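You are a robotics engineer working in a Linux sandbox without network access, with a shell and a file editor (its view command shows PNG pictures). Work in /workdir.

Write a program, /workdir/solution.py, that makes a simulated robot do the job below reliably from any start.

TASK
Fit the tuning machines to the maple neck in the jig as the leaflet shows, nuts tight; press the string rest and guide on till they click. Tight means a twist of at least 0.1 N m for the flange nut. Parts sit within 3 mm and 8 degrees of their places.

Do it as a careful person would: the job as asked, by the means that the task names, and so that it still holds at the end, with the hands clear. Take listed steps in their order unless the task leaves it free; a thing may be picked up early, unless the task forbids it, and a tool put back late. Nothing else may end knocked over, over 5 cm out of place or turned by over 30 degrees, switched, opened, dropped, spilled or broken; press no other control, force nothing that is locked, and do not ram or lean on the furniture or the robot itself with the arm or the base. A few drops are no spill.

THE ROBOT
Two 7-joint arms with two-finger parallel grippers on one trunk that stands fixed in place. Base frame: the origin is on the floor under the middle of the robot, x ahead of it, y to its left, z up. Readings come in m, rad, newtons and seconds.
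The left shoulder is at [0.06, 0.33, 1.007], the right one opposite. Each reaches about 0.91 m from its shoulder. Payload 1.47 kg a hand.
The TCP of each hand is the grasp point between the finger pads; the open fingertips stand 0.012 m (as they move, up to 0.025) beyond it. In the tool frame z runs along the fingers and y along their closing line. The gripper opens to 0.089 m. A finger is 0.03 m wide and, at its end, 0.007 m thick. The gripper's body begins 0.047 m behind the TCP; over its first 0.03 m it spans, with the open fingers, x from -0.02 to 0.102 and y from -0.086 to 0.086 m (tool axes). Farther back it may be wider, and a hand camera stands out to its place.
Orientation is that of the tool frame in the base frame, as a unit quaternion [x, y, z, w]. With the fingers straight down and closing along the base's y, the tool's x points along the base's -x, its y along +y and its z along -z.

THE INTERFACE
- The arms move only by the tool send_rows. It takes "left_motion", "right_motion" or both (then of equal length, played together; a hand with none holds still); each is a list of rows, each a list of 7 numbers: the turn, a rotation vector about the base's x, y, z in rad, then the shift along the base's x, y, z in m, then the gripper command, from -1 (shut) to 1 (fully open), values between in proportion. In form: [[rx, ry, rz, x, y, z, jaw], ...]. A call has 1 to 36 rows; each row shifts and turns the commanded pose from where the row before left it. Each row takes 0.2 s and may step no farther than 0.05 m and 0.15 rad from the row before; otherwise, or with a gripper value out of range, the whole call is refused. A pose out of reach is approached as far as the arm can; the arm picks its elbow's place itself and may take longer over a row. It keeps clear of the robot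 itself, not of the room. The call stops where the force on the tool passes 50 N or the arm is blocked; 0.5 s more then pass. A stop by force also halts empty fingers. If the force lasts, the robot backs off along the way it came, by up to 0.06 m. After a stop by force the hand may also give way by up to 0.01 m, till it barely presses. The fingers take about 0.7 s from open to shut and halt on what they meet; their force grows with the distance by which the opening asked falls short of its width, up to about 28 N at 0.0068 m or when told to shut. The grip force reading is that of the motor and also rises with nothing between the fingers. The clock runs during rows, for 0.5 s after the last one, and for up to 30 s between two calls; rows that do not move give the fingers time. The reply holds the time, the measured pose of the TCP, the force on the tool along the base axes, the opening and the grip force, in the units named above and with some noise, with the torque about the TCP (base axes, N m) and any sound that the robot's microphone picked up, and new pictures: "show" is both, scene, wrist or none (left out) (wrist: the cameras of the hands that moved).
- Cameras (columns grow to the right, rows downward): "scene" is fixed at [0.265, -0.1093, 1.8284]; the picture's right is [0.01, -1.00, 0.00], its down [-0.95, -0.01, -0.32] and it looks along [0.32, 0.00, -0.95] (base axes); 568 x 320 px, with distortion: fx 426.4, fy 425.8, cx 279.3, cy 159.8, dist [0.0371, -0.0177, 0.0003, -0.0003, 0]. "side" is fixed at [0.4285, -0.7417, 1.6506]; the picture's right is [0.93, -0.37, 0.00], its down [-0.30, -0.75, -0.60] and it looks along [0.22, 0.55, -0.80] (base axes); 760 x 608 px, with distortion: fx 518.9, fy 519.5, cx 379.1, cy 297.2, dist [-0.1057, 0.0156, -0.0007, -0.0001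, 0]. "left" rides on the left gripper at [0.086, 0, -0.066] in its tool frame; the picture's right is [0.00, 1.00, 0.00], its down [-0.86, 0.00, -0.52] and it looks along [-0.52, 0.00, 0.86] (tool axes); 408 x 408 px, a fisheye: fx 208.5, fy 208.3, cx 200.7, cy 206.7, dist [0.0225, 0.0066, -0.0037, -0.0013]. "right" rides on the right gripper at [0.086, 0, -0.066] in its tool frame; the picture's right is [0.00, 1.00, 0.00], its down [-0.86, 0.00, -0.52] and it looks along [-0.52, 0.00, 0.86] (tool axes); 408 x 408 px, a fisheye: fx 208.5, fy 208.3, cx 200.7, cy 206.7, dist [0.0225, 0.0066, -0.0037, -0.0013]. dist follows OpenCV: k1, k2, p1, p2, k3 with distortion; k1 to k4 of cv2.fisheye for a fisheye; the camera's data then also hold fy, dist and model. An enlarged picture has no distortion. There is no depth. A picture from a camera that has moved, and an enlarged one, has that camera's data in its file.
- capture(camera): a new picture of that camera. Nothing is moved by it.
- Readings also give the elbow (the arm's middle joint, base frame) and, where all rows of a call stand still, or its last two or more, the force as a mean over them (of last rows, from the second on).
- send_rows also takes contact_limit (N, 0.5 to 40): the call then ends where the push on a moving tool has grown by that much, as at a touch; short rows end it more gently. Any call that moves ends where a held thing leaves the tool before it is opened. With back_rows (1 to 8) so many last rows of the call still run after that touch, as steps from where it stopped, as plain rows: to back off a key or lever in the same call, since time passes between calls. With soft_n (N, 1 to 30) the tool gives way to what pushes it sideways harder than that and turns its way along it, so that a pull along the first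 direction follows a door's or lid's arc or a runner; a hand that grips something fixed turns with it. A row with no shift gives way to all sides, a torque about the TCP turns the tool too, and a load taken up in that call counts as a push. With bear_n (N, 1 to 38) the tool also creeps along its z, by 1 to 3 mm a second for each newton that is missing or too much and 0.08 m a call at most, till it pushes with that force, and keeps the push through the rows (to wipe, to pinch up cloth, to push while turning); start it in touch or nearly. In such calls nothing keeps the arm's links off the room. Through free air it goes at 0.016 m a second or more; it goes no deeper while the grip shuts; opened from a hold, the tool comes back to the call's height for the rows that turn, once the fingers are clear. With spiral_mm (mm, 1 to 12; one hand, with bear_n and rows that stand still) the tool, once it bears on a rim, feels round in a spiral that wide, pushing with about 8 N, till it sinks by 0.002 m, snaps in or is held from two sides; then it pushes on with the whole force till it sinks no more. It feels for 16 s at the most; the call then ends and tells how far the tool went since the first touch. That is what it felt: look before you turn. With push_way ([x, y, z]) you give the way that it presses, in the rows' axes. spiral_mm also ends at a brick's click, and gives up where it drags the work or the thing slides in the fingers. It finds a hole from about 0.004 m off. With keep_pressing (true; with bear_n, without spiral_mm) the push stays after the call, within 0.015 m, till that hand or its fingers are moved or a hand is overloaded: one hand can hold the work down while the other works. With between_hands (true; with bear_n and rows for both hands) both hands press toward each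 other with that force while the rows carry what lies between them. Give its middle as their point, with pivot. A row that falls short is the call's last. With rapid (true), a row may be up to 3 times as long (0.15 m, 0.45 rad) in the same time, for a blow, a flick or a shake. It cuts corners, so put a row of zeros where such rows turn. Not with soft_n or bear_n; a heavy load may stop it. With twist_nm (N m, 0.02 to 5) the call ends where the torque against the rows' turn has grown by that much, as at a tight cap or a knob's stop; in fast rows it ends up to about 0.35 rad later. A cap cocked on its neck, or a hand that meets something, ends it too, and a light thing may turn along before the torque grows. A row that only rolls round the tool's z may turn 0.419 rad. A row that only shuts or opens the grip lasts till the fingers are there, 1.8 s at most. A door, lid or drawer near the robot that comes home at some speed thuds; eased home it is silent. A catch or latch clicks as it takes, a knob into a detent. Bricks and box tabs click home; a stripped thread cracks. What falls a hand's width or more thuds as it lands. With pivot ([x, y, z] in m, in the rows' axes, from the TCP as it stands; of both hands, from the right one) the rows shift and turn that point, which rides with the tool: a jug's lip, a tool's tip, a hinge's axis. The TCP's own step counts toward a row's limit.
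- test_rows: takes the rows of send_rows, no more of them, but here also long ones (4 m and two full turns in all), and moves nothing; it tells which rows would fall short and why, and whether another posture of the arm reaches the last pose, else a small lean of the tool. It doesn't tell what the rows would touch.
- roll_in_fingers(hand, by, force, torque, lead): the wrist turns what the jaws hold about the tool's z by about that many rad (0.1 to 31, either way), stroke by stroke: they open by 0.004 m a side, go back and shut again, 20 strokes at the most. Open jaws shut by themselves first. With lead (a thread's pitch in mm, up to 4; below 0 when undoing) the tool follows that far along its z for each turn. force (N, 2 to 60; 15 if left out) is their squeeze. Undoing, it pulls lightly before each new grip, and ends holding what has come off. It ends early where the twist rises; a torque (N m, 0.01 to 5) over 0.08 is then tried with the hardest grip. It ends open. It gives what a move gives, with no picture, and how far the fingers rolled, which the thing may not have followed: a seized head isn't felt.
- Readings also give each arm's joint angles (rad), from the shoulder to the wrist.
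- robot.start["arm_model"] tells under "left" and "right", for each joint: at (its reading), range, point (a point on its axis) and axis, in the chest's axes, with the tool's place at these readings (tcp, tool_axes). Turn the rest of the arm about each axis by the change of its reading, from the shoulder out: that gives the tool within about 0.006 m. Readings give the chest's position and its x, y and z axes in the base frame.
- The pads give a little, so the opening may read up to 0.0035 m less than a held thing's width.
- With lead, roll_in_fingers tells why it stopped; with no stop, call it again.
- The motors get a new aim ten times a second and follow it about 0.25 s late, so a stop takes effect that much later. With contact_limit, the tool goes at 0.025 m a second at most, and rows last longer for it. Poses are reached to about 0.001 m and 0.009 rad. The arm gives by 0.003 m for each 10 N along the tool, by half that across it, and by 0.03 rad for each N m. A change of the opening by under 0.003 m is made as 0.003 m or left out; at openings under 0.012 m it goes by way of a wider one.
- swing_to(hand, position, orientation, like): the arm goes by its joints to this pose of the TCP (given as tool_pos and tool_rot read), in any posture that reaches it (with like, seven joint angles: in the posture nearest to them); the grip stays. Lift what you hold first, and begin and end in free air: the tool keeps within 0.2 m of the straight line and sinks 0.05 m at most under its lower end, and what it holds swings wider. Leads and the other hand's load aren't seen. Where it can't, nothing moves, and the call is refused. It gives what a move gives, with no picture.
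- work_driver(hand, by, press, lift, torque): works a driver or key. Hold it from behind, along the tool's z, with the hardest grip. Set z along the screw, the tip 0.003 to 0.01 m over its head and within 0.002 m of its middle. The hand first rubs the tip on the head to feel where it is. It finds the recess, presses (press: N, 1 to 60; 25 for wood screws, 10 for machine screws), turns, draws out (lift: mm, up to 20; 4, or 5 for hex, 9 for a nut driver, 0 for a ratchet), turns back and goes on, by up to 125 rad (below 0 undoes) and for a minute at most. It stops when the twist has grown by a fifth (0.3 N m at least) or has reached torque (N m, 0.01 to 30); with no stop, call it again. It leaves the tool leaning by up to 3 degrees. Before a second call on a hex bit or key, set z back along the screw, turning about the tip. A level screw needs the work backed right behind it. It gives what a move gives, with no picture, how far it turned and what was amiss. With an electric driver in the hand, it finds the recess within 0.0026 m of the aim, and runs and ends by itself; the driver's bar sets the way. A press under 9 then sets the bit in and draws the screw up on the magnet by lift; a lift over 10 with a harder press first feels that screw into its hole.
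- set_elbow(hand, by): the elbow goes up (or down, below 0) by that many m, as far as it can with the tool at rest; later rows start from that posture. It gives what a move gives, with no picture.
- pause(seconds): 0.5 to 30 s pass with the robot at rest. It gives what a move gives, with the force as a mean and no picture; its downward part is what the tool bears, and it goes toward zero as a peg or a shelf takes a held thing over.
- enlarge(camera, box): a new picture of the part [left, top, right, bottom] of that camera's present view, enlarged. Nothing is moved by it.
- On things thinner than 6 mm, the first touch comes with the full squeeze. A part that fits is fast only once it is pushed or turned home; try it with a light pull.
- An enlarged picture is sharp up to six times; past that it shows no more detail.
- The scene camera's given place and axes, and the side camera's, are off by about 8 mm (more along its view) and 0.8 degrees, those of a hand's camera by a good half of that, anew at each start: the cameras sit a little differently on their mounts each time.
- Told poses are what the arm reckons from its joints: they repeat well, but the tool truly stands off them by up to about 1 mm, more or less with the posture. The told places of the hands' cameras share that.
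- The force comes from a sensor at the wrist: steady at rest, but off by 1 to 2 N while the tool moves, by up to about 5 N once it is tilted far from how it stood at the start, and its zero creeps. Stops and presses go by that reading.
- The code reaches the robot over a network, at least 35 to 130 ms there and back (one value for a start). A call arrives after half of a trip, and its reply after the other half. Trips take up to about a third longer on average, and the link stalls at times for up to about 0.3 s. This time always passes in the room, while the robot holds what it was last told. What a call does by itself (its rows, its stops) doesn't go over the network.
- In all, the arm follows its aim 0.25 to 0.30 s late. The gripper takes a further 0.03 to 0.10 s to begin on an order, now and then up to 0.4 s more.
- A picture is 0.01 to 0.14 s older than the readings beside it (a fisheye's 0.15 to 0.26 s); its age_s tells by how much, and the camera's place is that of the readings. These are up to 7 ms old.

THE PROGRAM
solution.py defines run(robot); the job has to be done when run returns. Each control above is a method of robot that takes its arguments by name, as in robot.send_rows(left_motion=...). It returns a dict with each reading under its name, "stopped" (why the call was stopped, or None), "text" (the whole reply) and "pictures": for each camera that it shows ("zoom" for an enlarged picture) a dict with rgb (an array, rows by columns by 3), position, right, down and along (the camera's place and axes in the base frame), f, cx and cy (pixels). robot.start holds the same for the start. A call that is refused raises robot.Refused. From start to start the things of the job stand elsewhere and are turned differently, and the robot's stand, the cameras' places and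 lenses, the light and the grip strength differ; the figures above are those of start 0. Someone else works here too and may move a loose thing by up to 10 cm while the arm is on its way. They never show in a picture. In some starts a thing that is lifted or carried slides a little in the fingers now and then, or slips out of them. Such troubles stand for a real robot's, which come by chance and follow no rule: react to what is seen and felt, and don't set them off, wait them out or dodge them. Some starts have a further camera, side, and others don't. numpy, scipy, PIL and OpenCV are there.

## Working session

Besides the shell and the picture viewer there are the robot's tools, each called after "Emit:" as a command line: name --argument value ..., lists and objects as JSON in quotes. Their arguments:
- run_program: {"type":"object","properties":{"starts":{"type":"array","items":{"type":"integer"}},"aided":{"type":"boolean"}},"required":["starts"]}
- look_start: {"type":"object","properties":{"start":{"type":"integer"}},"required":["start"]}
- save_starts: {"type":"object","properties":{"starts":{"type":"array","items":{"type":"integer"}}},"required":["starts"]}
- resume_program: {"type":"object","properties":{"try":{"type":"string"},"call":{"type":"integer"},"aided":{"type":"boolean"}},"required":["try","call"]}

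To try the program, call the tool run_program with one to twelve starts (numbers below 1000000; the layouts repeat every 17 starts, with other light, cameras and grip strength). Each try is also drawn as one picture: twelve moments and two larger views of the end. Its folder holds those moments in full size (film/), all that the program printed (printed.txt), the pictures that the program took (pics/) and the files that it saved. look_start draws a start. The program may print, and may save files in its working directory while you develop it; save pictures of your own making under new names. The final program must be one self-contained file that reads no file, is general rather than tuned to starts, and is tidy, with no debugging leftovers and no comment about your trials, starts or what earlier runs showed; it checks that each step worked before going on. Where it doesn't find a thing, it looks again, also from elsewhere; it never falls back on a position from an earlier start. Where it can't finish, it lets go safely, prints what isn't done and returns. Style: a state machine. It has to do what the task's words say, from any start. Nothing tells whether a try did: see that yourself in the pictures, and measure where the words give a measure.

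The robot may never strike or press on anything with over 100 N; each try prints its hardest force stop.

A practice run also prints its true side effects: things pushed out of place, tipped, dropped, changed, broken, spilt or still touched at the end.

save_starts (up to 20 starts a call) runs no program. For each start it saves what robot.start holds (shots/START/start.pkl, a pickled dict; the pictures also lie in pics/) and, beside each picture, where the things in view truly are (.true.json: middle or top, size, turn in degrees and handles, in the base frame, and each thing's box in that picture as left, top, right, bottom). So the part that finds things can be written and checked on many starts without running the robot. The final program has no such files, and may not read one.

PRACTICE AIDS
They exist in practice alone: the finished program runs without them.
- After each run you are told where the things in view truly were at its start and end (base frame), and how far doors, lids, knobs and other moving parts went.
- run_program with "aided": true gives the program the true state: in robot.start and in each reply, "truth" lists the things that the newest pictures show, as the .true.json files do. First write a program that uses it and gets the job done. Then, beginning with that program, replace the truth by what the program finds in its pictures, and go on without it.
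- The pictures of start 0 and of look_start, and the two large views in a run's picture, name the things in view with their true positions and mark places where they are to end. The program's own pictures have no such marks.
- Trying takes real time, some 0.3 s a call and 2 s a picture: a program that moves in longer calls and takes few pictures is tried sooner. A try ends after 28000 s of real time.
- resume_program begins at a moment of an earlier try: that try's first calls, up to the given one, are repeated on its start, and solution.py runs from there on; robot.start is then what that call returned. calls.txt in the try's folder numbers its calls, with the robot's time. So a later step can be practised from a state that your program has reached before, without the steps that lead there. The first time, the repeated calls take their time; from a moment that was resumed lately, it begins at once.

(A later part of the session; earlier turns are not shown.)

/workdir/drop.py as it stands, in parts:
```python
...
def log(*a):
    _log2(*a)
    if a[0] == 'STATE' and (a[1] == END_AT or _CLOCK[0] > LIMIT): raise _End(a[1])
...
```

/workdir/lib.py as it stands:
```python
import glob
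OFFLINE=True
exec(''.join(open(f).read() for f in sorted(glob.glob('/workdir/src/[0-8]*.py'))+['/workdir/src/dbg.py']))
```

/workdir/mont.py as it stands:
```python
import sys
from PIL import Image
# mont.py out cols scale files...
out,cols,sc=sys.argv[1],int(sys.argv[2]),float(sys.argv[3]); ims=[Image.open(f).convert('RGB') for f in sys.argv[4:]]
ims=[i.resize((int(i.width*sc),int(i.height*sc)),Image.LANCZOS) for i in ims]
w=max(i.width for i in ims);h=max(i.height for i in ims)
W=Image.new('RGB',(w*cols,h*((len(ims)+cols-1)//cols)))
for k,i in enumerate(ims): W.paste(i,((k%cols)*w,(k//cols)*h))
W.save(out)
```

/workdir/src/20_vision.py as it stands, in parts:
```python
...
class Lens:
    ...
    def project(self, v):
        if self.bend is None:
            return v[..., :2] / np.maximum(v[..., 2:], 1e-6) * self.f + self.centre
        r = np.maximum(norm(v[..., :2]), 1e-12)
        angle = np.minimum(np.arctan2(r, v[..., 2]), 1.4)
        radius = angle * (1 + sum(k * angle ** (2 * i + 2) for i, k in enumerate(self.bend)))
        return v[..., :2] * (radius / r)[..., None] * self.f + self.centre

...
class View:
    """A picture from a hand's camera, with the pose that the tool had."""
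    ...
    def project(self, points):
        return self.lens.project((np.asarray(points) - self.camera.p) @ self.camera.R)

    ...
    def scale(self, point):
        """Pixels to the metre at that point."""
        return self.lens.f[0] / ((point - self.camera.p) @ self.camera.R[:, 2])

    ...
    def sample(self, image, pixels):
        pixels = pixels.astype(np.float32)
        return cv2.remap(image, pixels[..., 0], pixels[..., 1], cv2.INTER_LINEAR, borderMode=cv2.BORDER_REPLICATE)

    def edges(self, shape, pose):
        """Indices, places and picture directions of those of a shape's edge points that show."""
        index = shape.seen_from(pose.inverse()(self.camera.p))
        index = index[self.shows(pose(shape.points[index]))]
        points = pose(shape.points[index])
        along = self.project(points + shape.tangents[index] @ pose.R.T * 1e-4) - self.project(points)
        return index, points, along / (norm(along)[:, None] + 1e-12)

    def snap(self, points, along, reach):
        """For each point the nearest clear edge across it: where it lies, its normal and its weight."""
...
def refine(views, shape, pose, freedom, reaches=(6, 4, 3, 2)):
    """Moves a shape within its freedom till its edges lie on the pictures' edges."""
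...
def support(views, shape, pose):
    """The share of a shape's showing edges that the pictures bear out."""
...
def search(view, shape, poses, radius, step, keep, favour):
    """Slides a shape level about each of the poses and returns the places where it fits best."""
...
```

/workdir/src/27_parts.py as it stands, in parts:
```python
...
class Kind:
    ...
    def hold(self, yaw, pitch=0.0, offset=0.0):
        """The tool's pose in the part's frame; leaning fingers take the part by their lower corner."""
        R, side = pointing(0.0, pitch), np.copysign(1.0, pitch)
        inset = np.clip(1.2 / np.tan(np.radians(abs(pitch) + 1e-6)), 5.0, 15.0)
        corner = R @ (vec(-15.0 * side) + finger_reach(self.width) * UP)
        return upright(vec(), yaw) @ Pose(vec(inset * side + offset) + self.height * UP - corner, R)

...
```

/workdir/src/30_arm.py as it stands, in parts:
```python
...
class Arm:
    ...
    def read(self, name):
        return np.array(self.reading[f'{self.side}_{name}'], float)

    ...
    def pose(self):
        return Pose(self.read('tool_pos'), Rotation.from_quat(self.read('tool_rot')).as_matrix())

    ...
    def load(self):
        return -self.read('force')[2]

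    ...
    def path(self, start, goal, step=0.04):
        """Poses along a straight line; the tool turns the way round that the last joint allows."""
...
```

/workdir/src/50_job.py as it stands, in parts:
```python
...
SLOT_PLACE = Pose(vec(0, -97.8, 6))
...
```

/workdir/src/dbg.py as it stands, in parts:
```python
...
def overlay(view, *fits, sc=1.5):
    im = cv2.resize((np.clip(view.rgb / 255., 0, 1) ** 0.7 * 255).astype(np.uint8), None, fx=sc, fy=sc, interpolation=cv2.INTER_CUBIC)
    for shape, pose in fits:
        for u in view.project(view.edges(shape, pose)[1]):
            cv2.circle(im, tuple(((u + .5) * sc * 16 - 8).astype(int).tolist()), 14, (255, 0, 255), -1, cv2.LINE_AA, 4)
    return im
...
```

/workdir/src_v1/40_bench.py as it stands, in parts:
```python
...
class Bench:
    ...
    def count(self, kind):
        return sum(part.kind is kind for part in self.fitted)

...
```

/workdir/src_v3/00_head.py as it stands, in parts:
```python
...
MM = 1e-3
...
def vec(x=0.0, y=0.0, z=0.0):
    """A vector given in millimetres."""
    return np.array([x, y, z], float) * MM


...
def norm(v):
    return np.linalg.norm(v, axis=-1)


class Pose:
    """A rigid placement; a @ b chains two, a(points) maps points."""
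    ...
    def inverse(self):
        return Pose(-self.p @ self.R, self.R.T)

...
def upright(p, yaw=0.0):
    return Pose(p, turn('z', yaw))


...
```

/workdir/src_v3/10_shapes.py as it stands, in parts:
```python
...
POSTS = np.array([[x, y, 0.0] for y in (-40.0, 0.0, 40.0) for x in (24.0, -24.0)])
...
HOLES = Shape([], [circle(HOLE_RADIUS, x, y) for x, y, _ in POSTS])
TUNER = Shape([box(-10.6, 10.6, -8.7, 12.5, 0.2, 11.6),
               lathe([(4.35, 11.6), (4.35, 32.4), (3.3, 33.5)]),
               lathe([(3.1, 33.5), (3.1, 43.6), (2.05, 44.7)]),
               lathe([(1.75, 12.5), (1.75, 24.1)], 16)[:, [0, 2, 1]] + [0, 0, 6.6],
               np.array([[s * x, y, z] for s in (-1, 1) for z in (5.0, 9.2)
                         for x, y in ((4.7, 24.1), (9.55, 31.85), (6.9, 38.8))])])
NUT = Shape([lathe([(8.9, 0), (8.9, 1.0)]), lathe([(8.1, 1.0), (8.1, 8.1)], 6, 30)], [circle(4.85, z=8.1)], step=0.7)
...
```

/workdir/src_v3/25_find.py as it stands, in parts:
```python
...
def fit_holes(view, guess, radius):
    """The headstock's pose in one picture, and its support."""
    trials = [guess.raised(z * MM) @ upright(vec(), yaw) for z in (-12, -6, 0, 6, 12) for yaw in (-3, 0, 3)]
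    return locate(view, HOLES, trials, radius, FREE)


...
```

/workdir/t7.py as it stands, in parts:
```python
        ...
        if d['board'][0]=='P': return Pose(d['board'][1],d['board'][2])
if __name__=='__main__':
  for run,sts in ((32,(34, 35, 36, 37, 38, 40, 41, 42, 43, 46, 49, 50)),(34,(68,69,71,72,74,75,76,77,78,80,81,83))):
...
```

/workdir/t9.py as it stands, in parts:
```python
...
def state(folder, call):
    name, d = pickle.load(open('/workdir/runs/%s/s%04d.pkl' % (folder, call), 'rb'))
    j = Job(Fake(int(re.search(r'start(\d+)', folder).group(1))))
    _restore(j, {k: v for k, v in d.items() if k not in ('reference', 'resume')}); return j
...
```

```bash
cd /workdir; cat ev.py t9.py; ls runs | tail -14; head -40 runs/040_start103/log.txt; ls runs/040_start103 | head -50
```

```text
import sys, ast, re
# ev.py folder [from] [to]: recovery events beside the truth of strays
f = '/workdir/runs/' + sys.argv[1]; lo = int(sys.argv[2]) if len(sys.argv) > 2 else 0; hi = int(sys.argv[3]) if len(sys.argv) > 3 else 99999
truth = {}
try:
    for l in open(f + '/truth.txt'):
        n, r = l.split(' ', 1); truth[int(n)] = ast.literal_eval(r)
except FileNotFoundError: pass
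board = next((t[1] for r in truth.values() for t in r if t[0] == 'neck k'), None)
def b(c): return [round((c[0] - board[0]) * 1e3), round((c[1] - board[1]) * 1e3), round((c[2] - .759) * 1e3)]
for l in open(f + '/log.txt'):
    c = int(l.split()[1][1:])
    if not lo <= c <= hi or re.search(r'STATE|  trial|carry|spot|survey|  lie|  seated|nests|weight|inspect.*0\.[5-9]. <|fetch|ELBOW|held .* 0\.[4-9]|post or|down \[', l): continue
    l = l.rstrip()[:150]
    if 'look down' in l and c in truth:
        m = ast.literal_eval(re.search(r'<(\[.*?\])', l).group(1))
        near = [(b(t[1]), t[2], t[3]) for t in truth[c] if t[0][:3] in ('tun', 'fla', 'bon', 'str') and sum((u - v) ** 2 for u, v in zip(b(t[1])[:2], m)) < 35 ** 2]
        l += ' || ' + str(near)
    print(l)
from lib import *
from lib import _restore
import pickle,re
class Fake:
    Refused = KeyError
    def __init__(s, n): s.start = pickle.load(open('/workdir/shots/%d/start.pkl' % (n % 17), 'rb'))
def state(folder, call):
    name, d = pickle.load(open('/workdir/runs/%s/s%04d.pkl' % (folder, call), 'rb'))
    j = Job(Fake(int(re.search(r'start(\d+)', folder).group(1))))
    _restore(j, {k: v for k, v in d.items() if k not in ('reference', 'resume')}); return j
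def call_of(folder, n):
    return max(int(l.split()[1][1:]) for l in open('/workdir/runs/%s/log.txt' % folder) if 'STATE' in l and int(l.split()[2][1:]) < n)
def calls(folder, name):
    return [int(l.split()[1][1:]) for l in open('/workdir/runs/%s/log.txt' % folder) if 'STATE ' + name in l]
039_start95
039_start97
040_start102
040_start103
040_start104
040_start105
040_start106
040_start108
040_start109
040_start111
040_start113
040_start114
040_start115
040_start117
   0 c0 v0 STATE find_work
  13 c7 v3 STATE calibrate_left
  50 c23 v9 calibrated left [4.2, -5.4, 0.0] miss 0.10 n 6 <[387.3, -40.5, 785.6] yaw -0.0 tilt 0.0> error -0.10
  50 c23 v9 STATE calibrate_right
  79 c38 v15 TROUBLE the holes do not show clearly
  79 c38 v15 STATE recover
  80 c39 v15 STATE find_work
  93 c46 v18 STATE calibrate_left
 130 c62 v24 calibrated left [3.9, -5.4, 0.1] miss 0.12 n 6 <[387.4, -40.5, 785.6] yaw 0.1 tilt 0.0> error -0.26
 130 c62 v24 STATE calibrate_right
 159 c77 v30 TROUBLE the holes do not show clearly
 159 c77 v30 STATE recover
 161 c78 v30 STATE find_work
 174 c85 v33 STATE calibrate_left
 209 c101 v39 calibrated left [4.2, -5.7, -0.1] miss 0.08 n 6 <[387.3, -40.5, 785.8] yaw 0.1 tilt 0.0> error 0.11
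 209 c101 v39 STATE calibrate_right
 237 c116 v45 TROUBLE the holes do not show clearly
 237 c116 v45 STATE recover
 238 c117 v45 STATE find_work
 252 c124 v48 STATE calibrate_left
 288 c140 v54 calibrated left [4.0, -5.5, -0.1] miss 0.11 n 6 <[387.3, -40.5, 785.8] yaw 0.0 tilt 0.0> error -0.06
 288 c140 v54 STATE calibrate_right
 316 c155 v60 TROUBLE the holes do not show clearly
 316 c155 v60 STATE recover
 318 c156 v60 STATE find_work
 331 c163 v63 STATE calibrate_left
 367 c179 v69 calibrated left [4.0, -5.3, 0.0] miss 0.14 n 6 <[387.4, -40.5, 785.6] yaw -0.2 tilt 0.0> error -0.03
 367 c179 v69 STATE calibrate_right
 395 c194 v75 TROUBLE the holes do not show clearly
 395 c194 v75 STATE recover
 396 c195 v75 STATE find_work
 408 c202 v78 STATE calibrate_left
 444 c218 v84 calibrated left [3.8, -5.5, -0.2] miss 0.12 n 6 <[387.1, -40.5, 785.8] yaw -0.0 tilt 0.0> error 0.06
 444 c218 v84 STATE calibrate_right
 472 c233 v90 TROUBLE the holes do not show clearly
 472 c233 v90 STATE recover
 473 c234 v90 STATE find_work
 486 c241 v93 STATE calibrate_left
 522 c257 v99 calibrated left [4.0, -5.5, -0.2] miss 0.09 n 6 <[387.3, -40.5, 785.9] yaw 0.1 tilt 0.0> error 0.24
 522 c257 v99 STATE calibrate_right
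calls.txt
film
film.png
log.txt
pics
printed.txt
s0000.pkl
s0007.pkl
s0023.pkl
s0038.pkl
s0039.pkl
s0046.pkl
s0062.pkl
s0077.pkl
s0078.pkl
s0085.pkl
s0101.pkl
s0116.pkl
s0117.pkl
s0124.pkl
s0140.pkl
s0155.pkl
s0156.pkl
s0163.pkl
s0179.pkl
s0194.pkl
s0195.pkl
s0202.pkl
s0218.pkl
s0233.pkl
s0234.pkl
s0241.pkl
s0257.pkl
s0272.pkl
s0273.pkl
s0280.pkl
s0296.pkl
s0311.pkl
s0312.pkl
s0319.pkl
s0335.pkl
s0350.pkl
s0351.pkl
s0358.pkl
s0374.pkl
s0389.pkl
s0390.pkl
solution.py
truth.txt
v001.jpg
```

```bash
cd /workdir; cat lib.py; cat > t16.py <<'E'
from lib import *
from t9 import state
j = state('040_start103', 23)
for n in range(4, 16):
    v = load(40, n, 103)
    seen, merit = fit_holes(v, j.neck, 16 * MM)
    s2, m2 = fit_holes(v, j.neck, 26 * MM)
    print(n, round(merit, 2), (j.neck.inverse() @ seen), round(m2, 2), j.neck.inverse() @ s2)
    Image.fromarray(overlay(v, (HOLES, seen), sc=0.6)).save('/tmp/c%02d.jpg' % n)
E
python3 t16.py; python3 mont.py /tmp/m.jpg 6 0.8 /tmp/c0[4-9].jpg /tmp/c1[0-5].jpg
```

```text
import glob
OFFLINE=True
exec(''.join(open(f).read() for f in sorted(glob.glob('/workdir/src/[0-8]*.py'))+['/workdir/src/dbg.py']))
4 0.88 <[3.0, 6.1, 0.0] yaw 0.1 tilt 0.2> 0.88 <[3.0, 6.1, 0.0] yaw 0.1 tilt 0.1>
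5 0.92 <[-3.9, 5.5, -0.1] yaw 0.1 tilt 0.1> 0.92 <[-3.9, 5.5, -0.1] yaw 0.1 tilt 0.1>
6 0.87 <[-6.6, -0.4, 0.1] yaw 0.1 tilt 0.3> 0.87 <[-6.6, -0.4, 0.1] yaw 0.1 tilt 0.3>
7 0.9 <[-6.9, -0.5, 0.1] yaw 0.0 tilt 0.2> 0.9 <[-6.9, -0.5, 0.1] yaw 0.0 tilt 0.2>
8 0.88 <[-2.9, -6.1, -0.2] yaw 0.1 tilt 0.4> 0.88 <[-2.9, -6.1, -0.2] yaw 0.1 tilt 0.4>
9 0.88 <[3.8, -5.6, -0.1] yaw 0.1 tilt 0.1> 0.88 <[3.8, -5.6, -0.1] yaw 0.1 tilt 0.1>
10 0.47 <[-1.9, 8.1, -8.9] yaw -0.0 tilt 0.5> 0.47 <[-1.9, 8.1, -8.9] yaw -0.0 tilt 0.5>
11 0.49 <[-8.5, 2.8, -8.4] yaw -0.2 tilt 0.8> 0.49 <[-8.5, 2.8, -8.4] yaw -0.3 tilt 0.8>
12 0.47 <[-6.2, -5.2, -9.2] yaw -0.2 tilt 0.7> 0.47 <[-6.2, -5.2, -9.2] yaw -0.2 tilt 0.7>
13 0.48 <[-6.9, -5.3, -9.0] yaw 0.0 tilt 0.2> 0.47 <[-6.9, -5.3, -9.0] yaw 0.0 tilt 0.1>
14 0.47 <[1.6, -7.4, -9.1] yaw -0.1 tilt 0.5> 0.47 <[1.6, -7.3, -9.1] yaw -0.1 tilt 0.4>
15 0.54 <[7.8, -2.3, -8.3] yaw -0.2 tilt 0.6> 0.54 <[7.8, -2.3, -8.3] yaw -0.2 tilt 0.7>
```

View /tmp/m.jpg

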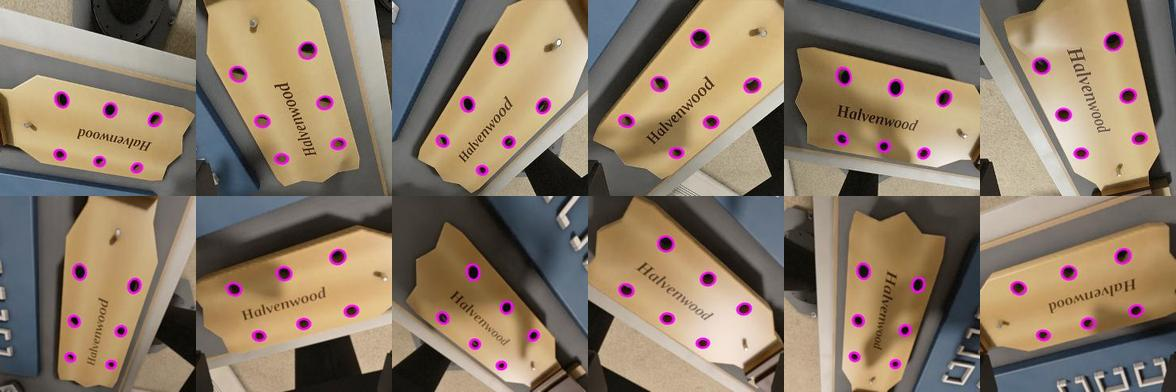

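```bash
cd /workdir; cat > t16.py <<'E'
from lib import *
from t9 import state
j = state('040_start103', 23)
ims=[]
for n in (6, 12):
    v = load(40, n, 103)
    seen, merit = fit_holes(v, j.neck, 16 * MM)
    print(v.rgb.shape, v.lens.f, v.lens.centre, v.lens.size)
    c = v.project(seen(POSTS*MM))
    im = overlay(v, (HOLES, seen), sc=3)
    raw = cv2.resize(v.rgb, None, fx=3, fy=3, interpolation=cv2.INTER_CUBIC)
    row=[]
    for u in c[:3]:
        x,y = (u*3).astype(int); 
        row += [raw[y-90:y+90, x-90:x+90], im[y-90:y+90, x-90:x+90]]
    ims.append(np.hstack([cv2.resize(r,(180,180)) for r in row]))
    index, points, along = v.edges(HOLES, seen)
    found, across, weight = v.snap(points, along, 4)
    print(n, 'weight', weight.mean(), 'resid', norm(found - v.project(points)).mean(), v.scale(seen.p))
    cen = v.project(seen(POSTS*MM))
    pp = v.project(points); k = np.argmin(norm(pp[:,None]-cen),1)
    out = (pp-cen[k]); out/=norm(out)[:,None]
    print('radial px', [np.round(((found-pp)*out).sum(1)[k==i].mean(),2) for i in range(6)])
Image.fromarray(np.vstack(ims)).save('/tmp/m.jpg', quality=95)
E
python3 t16.py
```

```text
(408, 408, 3) [272.1 272.1] [203.  366.9] [408 408]
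6 weight 1.0 resid 0.39761492859194436 2356.870040255982
radial px [np.float64(-0.38), np.float64(-0.38), np.float64(-0.36), np.float64(-0.41), np.float64(-0.39), np.float64(-0.45)]
(408, 408, 3) [273.4 273.4] [203.  365.3] [408 408]
12 weight 1.0 resid 1.1200597786861275 2053.8480340543383
radial px [np.float64(-1.13), np.float64(-1.37), np.float64(-1.03), np.float64(-1.13), np.float64(-0.92), np.float64(-0.96)]
```

View /tmp/m.jpg

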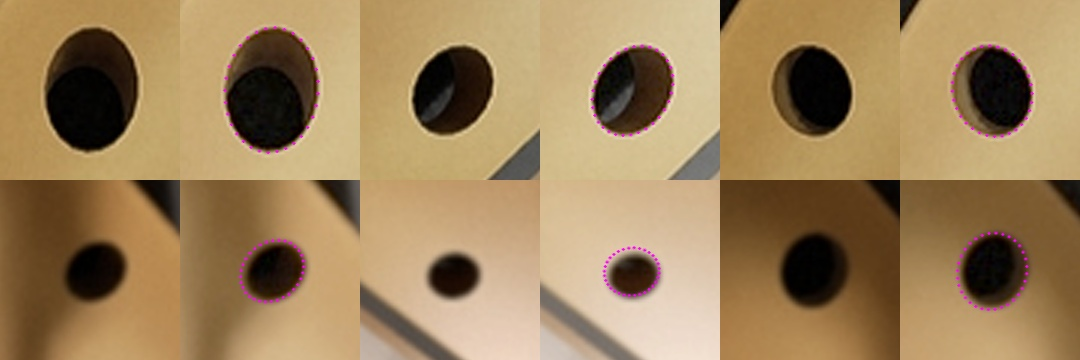

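```bash
cd /workdir; cat > t17.py <<'E'
from lib import *
import re,os,pickle
seen_starts={}
for f in sorted(glob.glob('runs/0[234]*_start*')):
    m=re.search(r'(\d+)_start(\d+)',f); run,st=int(m.group(1)),int(m.group(2))
    if not os.path.exists(f+'/log.txt'): continue
    L=open(f+'/log.txt').read()
    m=re.findall(r'v(\d+) calibrated (left|right).*?<(\[.*?\]) yaw (\S+)',L)
    if m and os.path.exists(f+'/v009.jpg'): seen_starts[st]=(run,m)
for st,(run,m) in sorted(seen_starts.items()):
    out=[]
    n0=int(m[0][0]); neck=upright(np.array(eval(m[0][2]))*MM,float(m[0][3]))
    for n in (n0-3,n0+3):
        try: v=load(run,n,st)
        except Exception as e: out.append('-'); continue
        seen,merit=fit_holes(v,neck,16*MM)
        index, points, along = v.edges(HOLES, seen)
        pp=v.project(points); cen=v.project(seen(POSTS*MM)); k=np.argmin(norm(pp[:,None]-cen),1)
        o=(pp-cen[k]); o/=norm(o)[:,None]
        steps=np.arange(-6,6.01,0.25)
        prof=v.sample(v.rgb[...,0].astype(np.float32), pp[:,None]+o[:,None]*steps[:,None])
        lo,hi=prof[:,:4].mean(1),prof[:,-4:].mean(1)
        good=(hi-lo)>np.percentile(hi-lo,60)
        sl=(np.diff(prof,axis=1).max(1)*4/(hi-lo))[good]
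        found, across, weight = v.snap(points, along, 4)
        g=v.rgb[...,1].astype(np.float32); noise=np.median(np.abs(g-cv2.GaussianBlur(g,(0,0),1.5)))
        out.append('merit %.2f sigma %.2f bias %.2f noise %.1f hi %3d'%(merit, 0.4/np.median(sl), ((found-pp)*o).sum(1).mean(), noise, np.median(hi)))
    print(st,run,' | '.join(out),flush=True)
E
python3 t17.py
```

```text
1 36 merit 0.60 sigma 1.05 bias -0.79 noise 1.5 hi 162 | merit 0.70 sigma 0.78 bias -0.63 noise 1.1 hi 182
51 33 merit 0.66 sigma 0.91 bias -0.68 noise 1.3 hi 182 | merit 0.68 sigma 0.83 bias -0.66 noise 1.6 hi 176
52 33 merit 0.53 sigma 1.16 bias -0.92 noise 0.7 hi 143 | merit 0.86 sigma 0.59 bias -0.41 noise 1.2 hi 193
53 33 merit 0.78 sigma 0.82 bias -0.52 noise 1.6 hi 130 | merit 0.52 sigma 1.19 bias -0.95 noise 0.6 hi 131
56 33 merit 0.88 sigma 0.62 bias -0.38 noise 1.1 hi 128 | merit 0.63 sigma 0.96 bias -0.74 noise 1.5 hi 127
57 33 merit 0.77 sigma 0.80 bias -0.53 noise 0.8 hi 135 | merit 0.62 sigma 0.94 bias -0.75 noise 0.7 hi 133
62 33 merit 0.76 sigma 0.80 bias -0.54 noise 1.0 hi 112 | merit 0.89 sigma 0.57 bias -0.37 noise 1.4 hi 146
68 34 merit 0.82 sigma 0.66 bias -0.47 noise 1.3 hi 191 | merit 0.79 sigma 0.69 bias -0.50 noise 0.9 hi 145
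69 39 merit 0.61 sigma 0.95 bias -0.76 noise 1.6 hi 241 | merit 0.84 sigma 0.63 bias -0.43 noise 0.7 hi 186
71 34 merit 0.82 sigma 0.71 bias -0.47 noise 0.8 hi 157 | merit 0.50 sigma 1.09 bias -0.99 noise 1.5 hi 196
72 34 merit 0.88 sigma 0.61 bias -0.37 noise 1.7 hi 108 | merit 0.95 sigma 0.48 bias -0.24 noise 0.7 hi 135
74 34 merit 0.75 sigma 0.85 bias -0.56 noise 1.2 hi 130 | merit 0.84 sigma 0.65 bias -0.43 noise 1.5 hi 125
75 34 merit 0.91 sigma 0.55 bias -0.33 noise 1.5 hi 172 | merit 0.79 sigma 0.66 bias -0.52 noise 1.1 hi 169
76 39 merit 0.52 sigma 1.14 bias -0.96 noise 1.0 hi 145 | merit 0.71 sigma 0.81 bias -0.61 noise 0.8 hi 135
77 34 merit 0.74 sigma 0.83 bias -0.58 noise 1.9 hi 159 | merit 0.52 sigma 1.12 bias -0.95 noise 1.8 hi 207
78 34 merit 0.55 sigma 1.14 bias -0.88 noise 0.6 hi 119 | merit 0.64 sigma 1.00 bias -0.71 noise 0.8 hi 121
80 34 merit 0.83 sigma 0.69 bias -0.45 noise 1.1 hi 170 | merit 0.77 sigma 0.75 bias -0.54 noise 1.1 hi 139
81 34 merit 0.72 sigma 0.87 bias -0.60 noise 1.6 hi 171 | merit 0.72 sigma 0.78 bias -0.61 noise 0.9 hi 195
83 34 merit 0.65 sigma 0.93 bias -0.69 noise 0.6 hi 141 | merit 0.72 sigma 0.78 bias -0.60 noise 0.7 hi 182
85 38 merit 0.51 sigma 1.27 bias -0.98 noise 0.8 hi 107 | merit 0.50 sigma 1.16 bias -0.99 noise 1.1 hi 140
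86 39 merit 0.94 sigma 0.52 bias -0.27 noise 1.9 hi 177 | merit 0.65 sigma 0.89 bias -0.70 noise 0.7 hi 159
87 39 merit 0.88 sigma 0.65 bias -0.37 noise 1.3 hi 116 | merit 0.68 sigma 0.93 bias -0.66 noise 1.0 hi 109
89 39 merit 0.92 sigma 0.52 bias -0.31 noise 1.1 hi 165 | merit 0.58 sigma 1.02 bias -0.82 noise 0.7 hi 160
91 38 merit 0.93 sigma 0.52 bias -0.27 noise 0.7 hi 145 | merit 0.93 sigma 0.54 bias -0.27 noise 1.9 hi 133
94 38 merit 0.71 sigma 0.86 bias -0.62 noise 0.9 hi 133 | merit 0.69 sigma 0.86 bias -0.65 noise 1.8 hi 187
95 39 merit 0.85 sigma 0.67 bias -0.43 noise 1.1 hi 178 | merit 0.69 sigma 0.89 bias -0.64 noise 0.9 hi 145
96 38 merit 0.93 sigma 0.52 bias -0.27 noise 1.0 hi 201 | merit 0.80 sigma 0.69 bias -0.49 noise 0.8 hi 143
97 39 merit 0.60 sigma 1.00 bias -0.77 noise 1.3 hi 182 | merit 0.77 sigma 0.80 bias -0.53 noise 1.7 hi 108
98 38 merit 0.74 sigma 0.79 bias -0.57 noise 0.8 hi 199 | merit 0.70 sigma 0.79 bias -0.63 noise 1.4 hi 172
100 38 merit 0.51 sigma 1.19 bias -0.96 noise 1.5 hi 160 | merit 0.59 sigma 1.06 bias -0.80 noise 0.7 hi 153
101 39 merit 0.76 sigma 0.84 bias -0.54 noise 1.3 hi 191 | merit 0.65 sigma 0.96 bias -0.71 noise 1.0 hi 102
102 40 merit 0.90 sigma 0.59 bias -0.35 noise 1.7 hi 119 | merit 0.92 sigma 0.49 bias -0.30 noise 1.0 hi 131
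103 40 merit 0.87 sigma 0.64 bias -0.39 noise 1.1 hi 180 | merit 0.47 sigma 1.20 bias -1.08 noise 0.7 hi 157
104 40 merit 0.76 sigma 0.83 bias -0.55 noise 1.0 hi 122 | merit 0.80 sigma 0.73 bias -0.49 noise 0.9 hi 168
105 40 merit 0.93 sigma 0.54 bias -0.28 noise 1.5 hi 174 | merit 0.49 sigma 1.16 bias -1.01 noise 0.7 hi 139
106 40 merit 0.69 sigma 0.89 bias -0.64 noise 1.0 hi 166 | merit 0.84 sigma 0.68 bias -0.43 noise 1.5 hi 144
108 40 merit 0.73 sigma 0.87 bias -0.59 noise 1.5 hi 153 | merit 0.78 sigma 0.78 bias -0.52 noise 0.9 hi 142
109 40 merit 0.65 sigma 0.93 bias -0.69 noise 1.6 hi 169 | merit 0.91 sigma 0.51 bias -0.32 noise 1.7 hi 157
111 40 merit 0.90 sigma 0.59 bias -0.33 noise 0.7 hi 136 | merit 0.91 sigma 0.56 bias -0.32 noise 1.4 hi 112
113 40 merit 0.58 sigma 1.05 bias -0.82 noise 0.8 hi 168 | merit 0.65 sigma 0.97 bias -0.70 noise 1.5 hi 137
114 40 merit 0.78 sigma 0.77 bias -0.52 noise 0.6 hi 173 | merit 0.79 sigma 0.75 bias -0.51 noise 0.8 hi 123
115 40 merit 0.84 sigma 0.66 bias -0.44 noise 0.7 hi 156 | merit 0.93 sigma 0.51 bias -0.29 noise 1.0 hi 147
117 40 merit 0.59 sigma 1.07 bias -0.80 noise 1.2 hi 127 | merit 0.90 sigma 0.58 bias -0.34 noise 1.4 hi 144
```

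```bash
cd /workdir; cat > t18.py <<'E'
from lib import *
import re,os,pickle
old_snap=View.snap
def mk(power, pre=0.9):
    def snap(self, points, along, reach):
        if not hasattr(self,'lin') or self.key!=(power,pre):
            self.key=(power,pre); self.lin=cv2.GaussianBlur((self.rgb.astype(np.float32)/255+0.01)**power,(0,0),pre)
        pixels, across = self.project(points), along[:, ::-1] * [-1, 1]
        steps = np.arange(-reach - 1, reach + 1.01, 0.5)
        line = pixels[:, None] + across[:, None] * steps[:, None]
        v = np.mean([self.sample(self.lin, line + k * along[:, None]) for k in (-2, 0, 2)], 0)
        m = v.mean(1, keepdims=True)
        tones = v * 0.5/power * m ** (0.5/power-1)
        slope = norm(tones[:, 2:] - tones[:, :-2])
        before, middle, after, steps = slope[:, :-2], slope[:, 1:-1], slope[:, 2:], steps[2:-2]
        merit = ((middle >= before) & (middle >= after)) * np.minimum(middle, 0.06) * np.exp(-(steps / reach) ** 2)
        pick = np.arange(len(points)), merit.argmax(1)
        curve = np.minimum(before[pick] - 2 * middle[pick] + after[pick], -1e-9)
        offset = steps[pick[1]] + np.clip(0.25 * (before[pick] - after[pick]) / curve, -0.5, 0.5)
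        weight = np.minimum(middle[pick] / 0.04, 1.0) ** 2 * (merit[pick] > 0)
        return pixels + across * offset[:, None], across, weight
    return snap
if __name__=='__main__':
  for run,st,n in (34,72,12),(40,111,6),(40,104,6),(40,113,6),(38,85,6),(40,103,12),(40,105,12):
    L=open('runs/%03d_start%d/log.txt'%(run,st)).read()
    m=re.findall(r'v(\d+) calibrated (left|right).*?<(\[.*?\]) yaw (\S+)',L)
    neck=upright(np.array(eval(m[0][2]))*MM,float(m[0][3]))
    v=load(run,n,st); out=[]
    for s in old_snap, mk(1.0), mk(1.4), mk(2.2):
        View.snap=s
        seen,merit=fit_holes(v,neck,16*MM)
        index, points, along = v.edges(HOLES, seen)
        pp=v.project(points); cen=v.project(seen(POSTS*MM)); k=np.argmin(norm(pp[:,None]-cen),1)
        o=(pp-cen[k]); o/=norm(o)[:,None]
        found, across, weight = v.snap(points, along, 4)
        out.append('%.2f b %.2f'%(merit,((found-pp)*o).sum(1).mean()))
    print(st,' | '.join(out))
E
python3 t18.py
```

```text
72 0.95 b -0.24 | 0.96 b -0.21 | 0.96 b -0.20 | 0.97 b -0.18
111 0.90 b -0.33 | 0.94 b -0.26 | 0.96 b -0.21 | 0.98 b -0.15
104 0.76 b -0.55 | 0.87 b -0.40 | 0.92 b -0.31 | 0.97 b -0.18
113 0.58 b -0.82 | 0.74 b -0.58 | 0.84 b -0.43 | 0.96 b -0.20
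85 0.51 b -0.98 | 0.68 b -0.66 | 0.82 b -0.47 | 0.96 b -0.19
103 0.47 b -1.08 | 0.64 b -0.73 | 0.78 b -0.52 | 0.95 b -0.24
105 0.49 b -1.01 | 0.66 b -0.68 | 0.81 b -0.48 | 0.96 b -0.19
```

```bash
cd /workdir; grep -h -E "inspect|held |seated|nests|nut on post|post or pin|slot |track|plate end|STATE s" runs/034_start72/log.txt | awk '{k=$4 $5; if (c[k]++<2) print}' | cut -c1-170 | head -50; ls runs/034_start72/s0*.pkl | head -3; python3 - <<'E'
import pickle,glob
f=sorted(glob.glob('/workdir/runs/034_start72/s0*.pkl'))[12]
n,d=pickle.load(open(f,'rb')); print(n,list(d))
E
```

```text
 104 c62 v20 inspect tuner  0.76 0.58 <[72.6, 346.8, 0.0] yaw -98.1 tilt 0.0>
 121 c71 v21 held tuner 0.45 <[0.4, 0.3, 0.0] yaw -0.7 tilt 0.0> width 8.70
 121 c72 v22 nests 0.87 <[-0.3, 0.1, 0.0] yaw 0.2 tilt 0.0>
 146 c77 v22 STATE check_nests
 149 c79 v23 nests 0.91 <[0.3, 0.2, 0.0] yaw 0.1 tilt 0.0>
 149 c79 v23 seated 0:0.63/0.7/0.0 2:0.25/0.4/-0.5 1:0.28/1.9/0.0 4:0.27/2.5/1.5 3:0.26/1.8/2.2 5:0.29/3.3/0.9
 158 c86 v28 inspect tuner  0.73 0.58 <[72.6, 414.5, 0.0] yaw -84.1 tilt 0.0>
 175 c95 v29 held tuner 0.47 <[0.4, 0.3, 0.0] yaw 0.9 tilt 0.0> width 8.70
 175 c96 v30 nests 0.86 <[0.1, -0.2, 0.0] yaw 0.0 tilt 0.0>
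 186 c99 v30 spiral [-1.3, 0.4, -0.2] [-0.5, 0.4, 2.2] : it sank and bears again, or is held from
 190 c101 v30 STATE check_nests
 192 c103 v31 nests 0.89 <[-0.6, 0.1, 0.0] yaw 0.1 tilt 0.0>
 192 c103 v31 seated 0:0.62/0.8/0.1 2:0.66/0.5/-0.0 1:0.25/1.2/-0.3 4:0.31/2.5/0.3 3:0.26/1.7/1.6 5:0.31/2.8/1.1
 218 c119 v38 nests 0.77 <[-0.4, -0.0, 0.0] yaw 0.1 tilt 0.0>
 248 c128 v40 nests 0.80 <[-0.1, 0.0, 0.0] yaw 0.1 tilt 0.0>
 258 c132 v40 spiral [0.8, -1.3, -0.6] [0.3, 0.2, 0.7] : it sank and bears again, or is held from
 264 c136 v41 nests 0.89 <[0.4, 0.3, 0.0] yaw 0.0 tilt 0.0>
 264 c136 v41 seated 0:0.62/0.6/0.1 2:0.65/0.6/-0.2 1:0.62/0.6/0.9 4:0.28/1.2/0.1 3:0.25/1.8/1.1 5:0.30/2.7/1.7
 291 c152 v48 nests 0.82 <[0.0, -0.1, 0.0] yaw -0.0 tilt 0.0>
 302 c159 v49 nests 0.88 <[0.1, -0.3, 0.0] yaw 0.0 tilt 0.0>
 302 c159 v49 seated 0:0.62/0.7/-0.1 2:0.68/0.5/-0.1 1:0.62/0.5/0.7 4:0.63/0.8/0.9 3:0.25/1.9/-0.2 5:0.28/3.2/2.0
 332 c177 v56 nests 0.80 <[-0.2, -0.0, 0.0] yaw 0.0 tilt 0.0>
 343 c181 v56 spiral [-0.6, 0.4, -0.1] [0.6, -0.4, 0.1] : it sank and bears again, or is held from
 349 c185 v57 nests 0.84 <[0.1, -0.0, 0.0] yaw 0.0 tilt 0.0>
 349 c185 v57 seated 0:0.62/0.8/-0.2 2:0.66/0.5/-0.2 1:0.62/0.6/0.6 4:0.62/0.8/0.8 3:0.69/0.4/-0.3 5:0.30/1.5/0.0
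 378 c202 v64 nests 0.78 <[0.3, 0.3, 0.0] yaw -0.1 tilt 0.0>
 387 c205 v64 spiral [-1.2, -1.2, 0.1] [0.1, 0.0, 0.2] : it sank and bears again, or is held from
 395 c209 v65 nests 0.81 <[-0.2, -0.3, 0.0] yaw 0.0 tilt 0.0>
 395 c209 v65 seated 0:0.63/0.7/-0.1 2:0.67/0.5/-0.3 1:0.61/0.6/0.8 4:0.63/0.8/0.8 3:0.68/0.4/-0.5 5:0.65/0.8/-0.4
 401 c213 v67 nests 0.84 <[-0.0, 0.2, 0.0] yaw 0.0 tilt 0.0>
 420 c222 v68 track 0.89 <[-1.0, 0.5, 72.5] yaw 0.5 tilt 0.3> [-0.0, -0.3, 0.6] [-0.4, 0.1, -5.7] -89.60
 422 c224 v69 track 0.85 <[0.2, 0.3, 65.7] yaw 0.5 tilt 0.5> [0.1, -0.5, 0.7] [-0.5, 0.2, -5.5] -89.60
 423 c226 v70 track 0.86 <[0.1, 0.2, 64.1] yaw 0.5 tilt 0.3> [0.1, -0.3, 0.6] [-0.3, 0.1, -5.5] -89.60
 425 c228 v71 track 0.86 <[0.2, 0.3, 56.2] yaw 0.5 tilt 0.3> [0.1, -0.3, 0.6] [-0.2, -0.1, -5.6] -89.59
 427 c230 v72 track 0.90 <[-0.1, 0.5, 48.1] yaw 0.5 tilt 0.3> [0.1, -0.3, 0.6] [-0.2, 0.1, -5.6] -89.60
 456 c243 v72 STATE set_nut
 467 c251 v77 inspect nut  0.86 0.87 <[-51.8, 338.0, 0.0] yaw 4.1 tilt 0.0>
 484 c260 v78 held nut 0.81 <[-0.2, 0.1, 0.0] yaw -0.2 tilt 0.0> width 14.00
 493 c265 v78 STATE set_nut
 504 c273 v83 inspect nut  0.83 0.85 <[-51.6, 383.9, 0.0] yaw 47.0 tilt 0.0>
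 524 c282 v84 held nut 0.79 <[-0.3, 0.1, 0.0] yaw -0.0 tilt 0.0> width 14.00
 680 c375 v109 nut on post 0 left 0 0.79 <[0.3, -0.3, 6.0] yaw 0.0 tilt 0.0>
 793 c424 v110 nut on post 2 left 0 0.74 <[0.2, 0.3, 6.0] yaw 0.1 tilt 0.0>
1383 c682 v119 inspect string rest flat 0.88 0.69 <[-112.7, 215.4, 0.0] yaw 103.0 tilt 0.0>
1432 c707 v120 held string rest 0.69 <[-0.8, -0.4, 0.0] yaw -0.3 tilt 0.0> width 5.90
1432 c707 v120 slot 0.73 <[1.5, -0.1, 0.0] yaw 0.0 tilt 0.0>
1453 c719 v120 STATE set_guide
1464 c727 v125 inspect string guide  0.76 0.87 <[40.0, 273.8, 0.0] yaw 0.0 tilt 0.0>
1487 c736 v126 held string guide 0.84 <[-0.1, 0.0, 0.0] yaw 0.0 tilt 0.0> width 12.00
runs/034_start72/s0000.pkl
runs/034_start72/s0009.pkl
runs/034_start72/s0031.pkl
check_nests ['neck', 'jig', 'board', 'loose', 'fitted', 'mistaken', 'blocked', 'empty_nests', 'bare_posts', 'loose_nuts', 'rest_top', ('left', 'mount'), ('left', 'aim'), ('left', 'jaw'), ('left', 'held'), ('right', 'mount'), ('right', 'aim'), ('right', 'jaw'), ('right', 'held')]
```

```bash
cd /workdir; cat > t19.py <<'E'
# builds a regression set of fits from old runs
from lib import *
import re,os,pickle
def P(v): return Pose(v[1],v[2])
def parse(l):
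    m=re.search(r'<(\[.*?\]) yaw (\S+) tilt (\S+)>',l); return upright(np.array(eval(m.group(1)))*MM,float(m.group(2))), float(m.group(3))
cases=[]; rng=np.random.default_rng(0)
for f in sorted(glob.glob('runs/03[346]_start*')+glob.glob('runs/040_start*')):
    m=re.search(r'(\d+)_start(\d+)',f); run,st=int(m.group(1)),int(m.group(2))
    d=None; count={}
    for l in open(f+'/log.txt'):
        w=l.split(); c,n=int(w[1][1:]),int(w[2][1:])
        if w[3]=='STATE':
            try: d=pickle.load(open(f+'/s%04d.pkl'%c,'rb'))[1]
            except Exception: d=None
            continue
        if not d or d['jig'][0]!='P' or d['board'][0]!='P': continue
        jig,board,neck=P(d['jig']),P(d['board']),P(d['neck'])
        def add(tag,shape,pose,free,most=2):
            count[tag]=count.get(tag,0)+1
            if count[tag]<=most: cases.append((tag,run,st,n,shape,pose.p,pose.R,free))
        if w[3]=='inspect':
            p,t=parse(l); merit=float(l.split('<')[0].split()[-1])
            name='TUNER' if 'tuner' in l else 'NUT' if ' nut' in l else 'GUIDE' if 'guide' in l else 'FLAT_REST' if 'flat' in l else 'REST'
            if t<1 and merit>{'TUNER':.4,'NUT':.6,'GUIDE':.65}.get(name,.5): add('inspect '+name,name,board@p,'SLIDING' if name=='GUIDE' else 'PLANAR')
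        elif w[3]=='nests' and run<40:
            add('nests','NESTS',jig@parse(l)[0],'PLANAR',1)
        elif w[3]=='seated' and '0:' in l and ':0.' in l:
            for i,mer in re.findall(r'(\d):(\d\.\d+)',l):
                nest=jig@upright(POSTS[int(i)]*MM,-90*np.sign(POSTS[int(i)][0]))
                add('seated' if float(mer)>0.45 else 'unseated','TUNER',nest,'PLANAR',2)
        elif w[3]=='held' and d['left','held'][0]=='L' and w[4] in('tuner',):
            v=load(run,n,st); hold=P(d['left','held'][1][1]); add('held tuner','TUNER',v.tool@hold.inverse()@parse(l)[0],'PLANAR',3)
        elif w[3:6]==['nut','on','post'] and w[6].isdigit():
            add('nut on post','NUT',neck@Pose(POSTS[int(w[6])]*MM)@parse(l)[0],'PLANAR')
        elif w[3]=='slot':
            add('slot','SLOT',neck@SLOT_PLACE@parse(l)[0],'SLIDING')
pickle.dump(cases,open('/tmp/cases.pkl','wb'))
import collections; print(collections.Counter(c[0] for c in cases))
E
python3 t19.py
cat > t20.py <<'E'
from t18 import *
import t18, lib, collections, sys
def two(limit=1.5):
    def snap(self, points, along, reach):
        if not hasattr(self,'light'):
            self.light=cv2.GaussianBlur((self.rgb.astype(np.float32)/255+0.01)**2.2,(0,0),0.9)
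        pixels, across = self.project(points), along[:, ::-1] * [-1, 1]
        found, across, weight = old_snap(self, points, along, reach)
        steps=np.arange(-2.5,2.51,0.5)
        line = found[:, None] + across[:, None] * steps[:, None]
        v = np.mean([self.sample(self.light, line + k * along[:, None]) for k in (-2, 0, 2)], 0)
        slope = norm(v[:, 2:] - v[:, :-2])
        before, middle, after, steps = slope[:, :-2], slope[:, 1:-1], slope[:, 2:], steps[2:-2]
        pick = np.arange(len(points)), middle.argmax(1)
        curve = np.minimum(before[pick] - 2 * middle[pick] + after[pick], -1e-9)
        offset = steps[pick[1]] + np.clip(0.25 * (before[pick] - after[pick]) / curve, -0.5, 0.5)
        return found + across * offset[:, None], across, weight
    return snap
cases=pickle.load(open('/tmp/cases.pkl','rb'))
res=collections.defaultdict(list)
snaps=[old_snap, mk(2.2), two()]
rng=np.random.default_rng(1)
for tag,run,st,n,shape,p,R,free in cases[int(sys.argv[1])::2]:
    v=load(run,n,st); shape=getattr(lib,shape); free=getattr(lib,free); pose=Pose(p,R); row=[]
    a=rng.uniform(0,6.28); off=pose@upright(vec(7*np.cos(a),7*np.sin(a)),rng.uniform(0,360) if shape in (TUNER,NUT) else 0)
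    for s in snaps:
        View.snap=s
        q=refine([v],shape,pose,free); f=refine([v],shape,off,free)
        row+=[support([v],shape,q), norm(q.p-pose.p)*1e3, support([v],shape,f) if norm(f.p-pose.p)>2*MM else np.nan]
    res[tag].append(row)
pickle.dump(dict(res),open('/tmp/res%s.pkl'%sys.argv[1],'wb'))
E
cat > t21.py <<'E'
import pickle,numpy as np
a,b=[pickle.load(open('/tmp/res%d.pkl'%i,'rb')) for i in (0,1)]
for k in sorted(a):
    r=np.array(a[k]+b.get(k,[])); print('%-18s %3d'%(k,len(r)),' | '.join('true %.2f %.2f %.2f d %.2f false %.2f %.2f'%(*np.percentile(r[:,i],(0,10,50)),np.median(r[:,i+1]),*np.nanpercentile(r[:,i+2],(50,100))) for i in range(0,r.shape[1],3)))
E
(python3 t20.py 0 & python3 t20.py 1; wait); python3 t21.py
```

```text
Counter({'inspect TUNER': 58, 'held tuner': 28, 'inspect NUT': 24, 'nut on post': 24, 'seated': 24, 'unseated': 24, 'inspect FLAT_REST': 19, 'nests': 18, 'slot': 17, 'inspect GUIDE': 12, 'inspect REST': 3})
held tuner          28 true 0.28 0.42 0.48 d 0.07 false 0.25 0.47 | true 0.30 0.42 0.49 d 0.10 false 0.23 0.39 | true 0.29 0.41 0.47 d 0.11 false 0.23 0.41
inspect FLAT_REST   19 true 0.60 0.67 0.81 d 0.04 false 0.12 0.60 | true 0.46 0.62 0.66 d 0.07 false 0.12 0.50 | true 0.46 0.61 0.70 d 0.06 false 0.12 0.49
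inspect GUIDE       12 true 0.78 0.79 0.85 d 0.04 false 0.15 0.26 | true 0.74 0.76 0.80 d 0.03 false 0.14 0.25 | true 0.76 0.80 0.82 d 0.04 false 0.15 0.25
inspect NUT         24 true 0.80 0.81 0.84 d 0.04 false 0.19 0.28 | true 0.76 0.78 0.80 d 0.07 false 0.19 0.25 | true 0.76 0.78 0.81 d 0.09 false 0.18 0.25
inspect REST         3 true 0.72 0.73 0.77 d 0.05 false 0.33 0.34 | true 0.76 0.76 0.76 d 0.08 false 0.30 0.34 | true 0.75 0.75 0.75 d 0.08 false 0.30 0.34
inspect TUNER       58 true 0.43 0.51 0.55 d 0.04 false 0.15 0.23 | true 0.43 0.45 0.51 d 0.12 false 0.14 0.21 | true 0.42 0.45 0.51 d 0.10 false 0.14 0.20
nests               18 true 0.51 0.61 0.75 d 0.04 false 0.29 0.47 | true 0.47 0.58 0.66 d 0.09 false 0.27 0.44 | true 0.47 0.57 0.66 d 0.07 false 0.25 0.44
nut on post         24 true 0.67 0.70 0.73 d 0.04 false 0.21 0.29 | true 0.62 0.66 0.70 d 0.04 false 0.20 0.27 | true 0.61 0.67 0.70 d 0.03 false 0.20 0.26
seated              24 true 0.48 0.54 0.64 d 0.43 false 0.21 0.40 | true 0.44 0.54 0.63 d 0.50 false 0.21 0.35 | true 0.41 0.58 0.64 d 0.49 false 0.19 0.30
slot                17 true 0.56 0.59 0.67 d 0.05 false 0.31 0.53 | true 0.50 0.53 0.64 d 0.10 false 0.30 0.49 | true 0.54 0.56 0.64 d 0.11 false 0.29 0.48
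unseated            24 true 0.19 0.21 0.25 d 1.07 false 0.18 0.28 | true 0.21 0.22 0.23 d 1.08 false 0.16 0.27 | true 0.18 0.21 0.22 d 1.03 false 0.15 0.25
```

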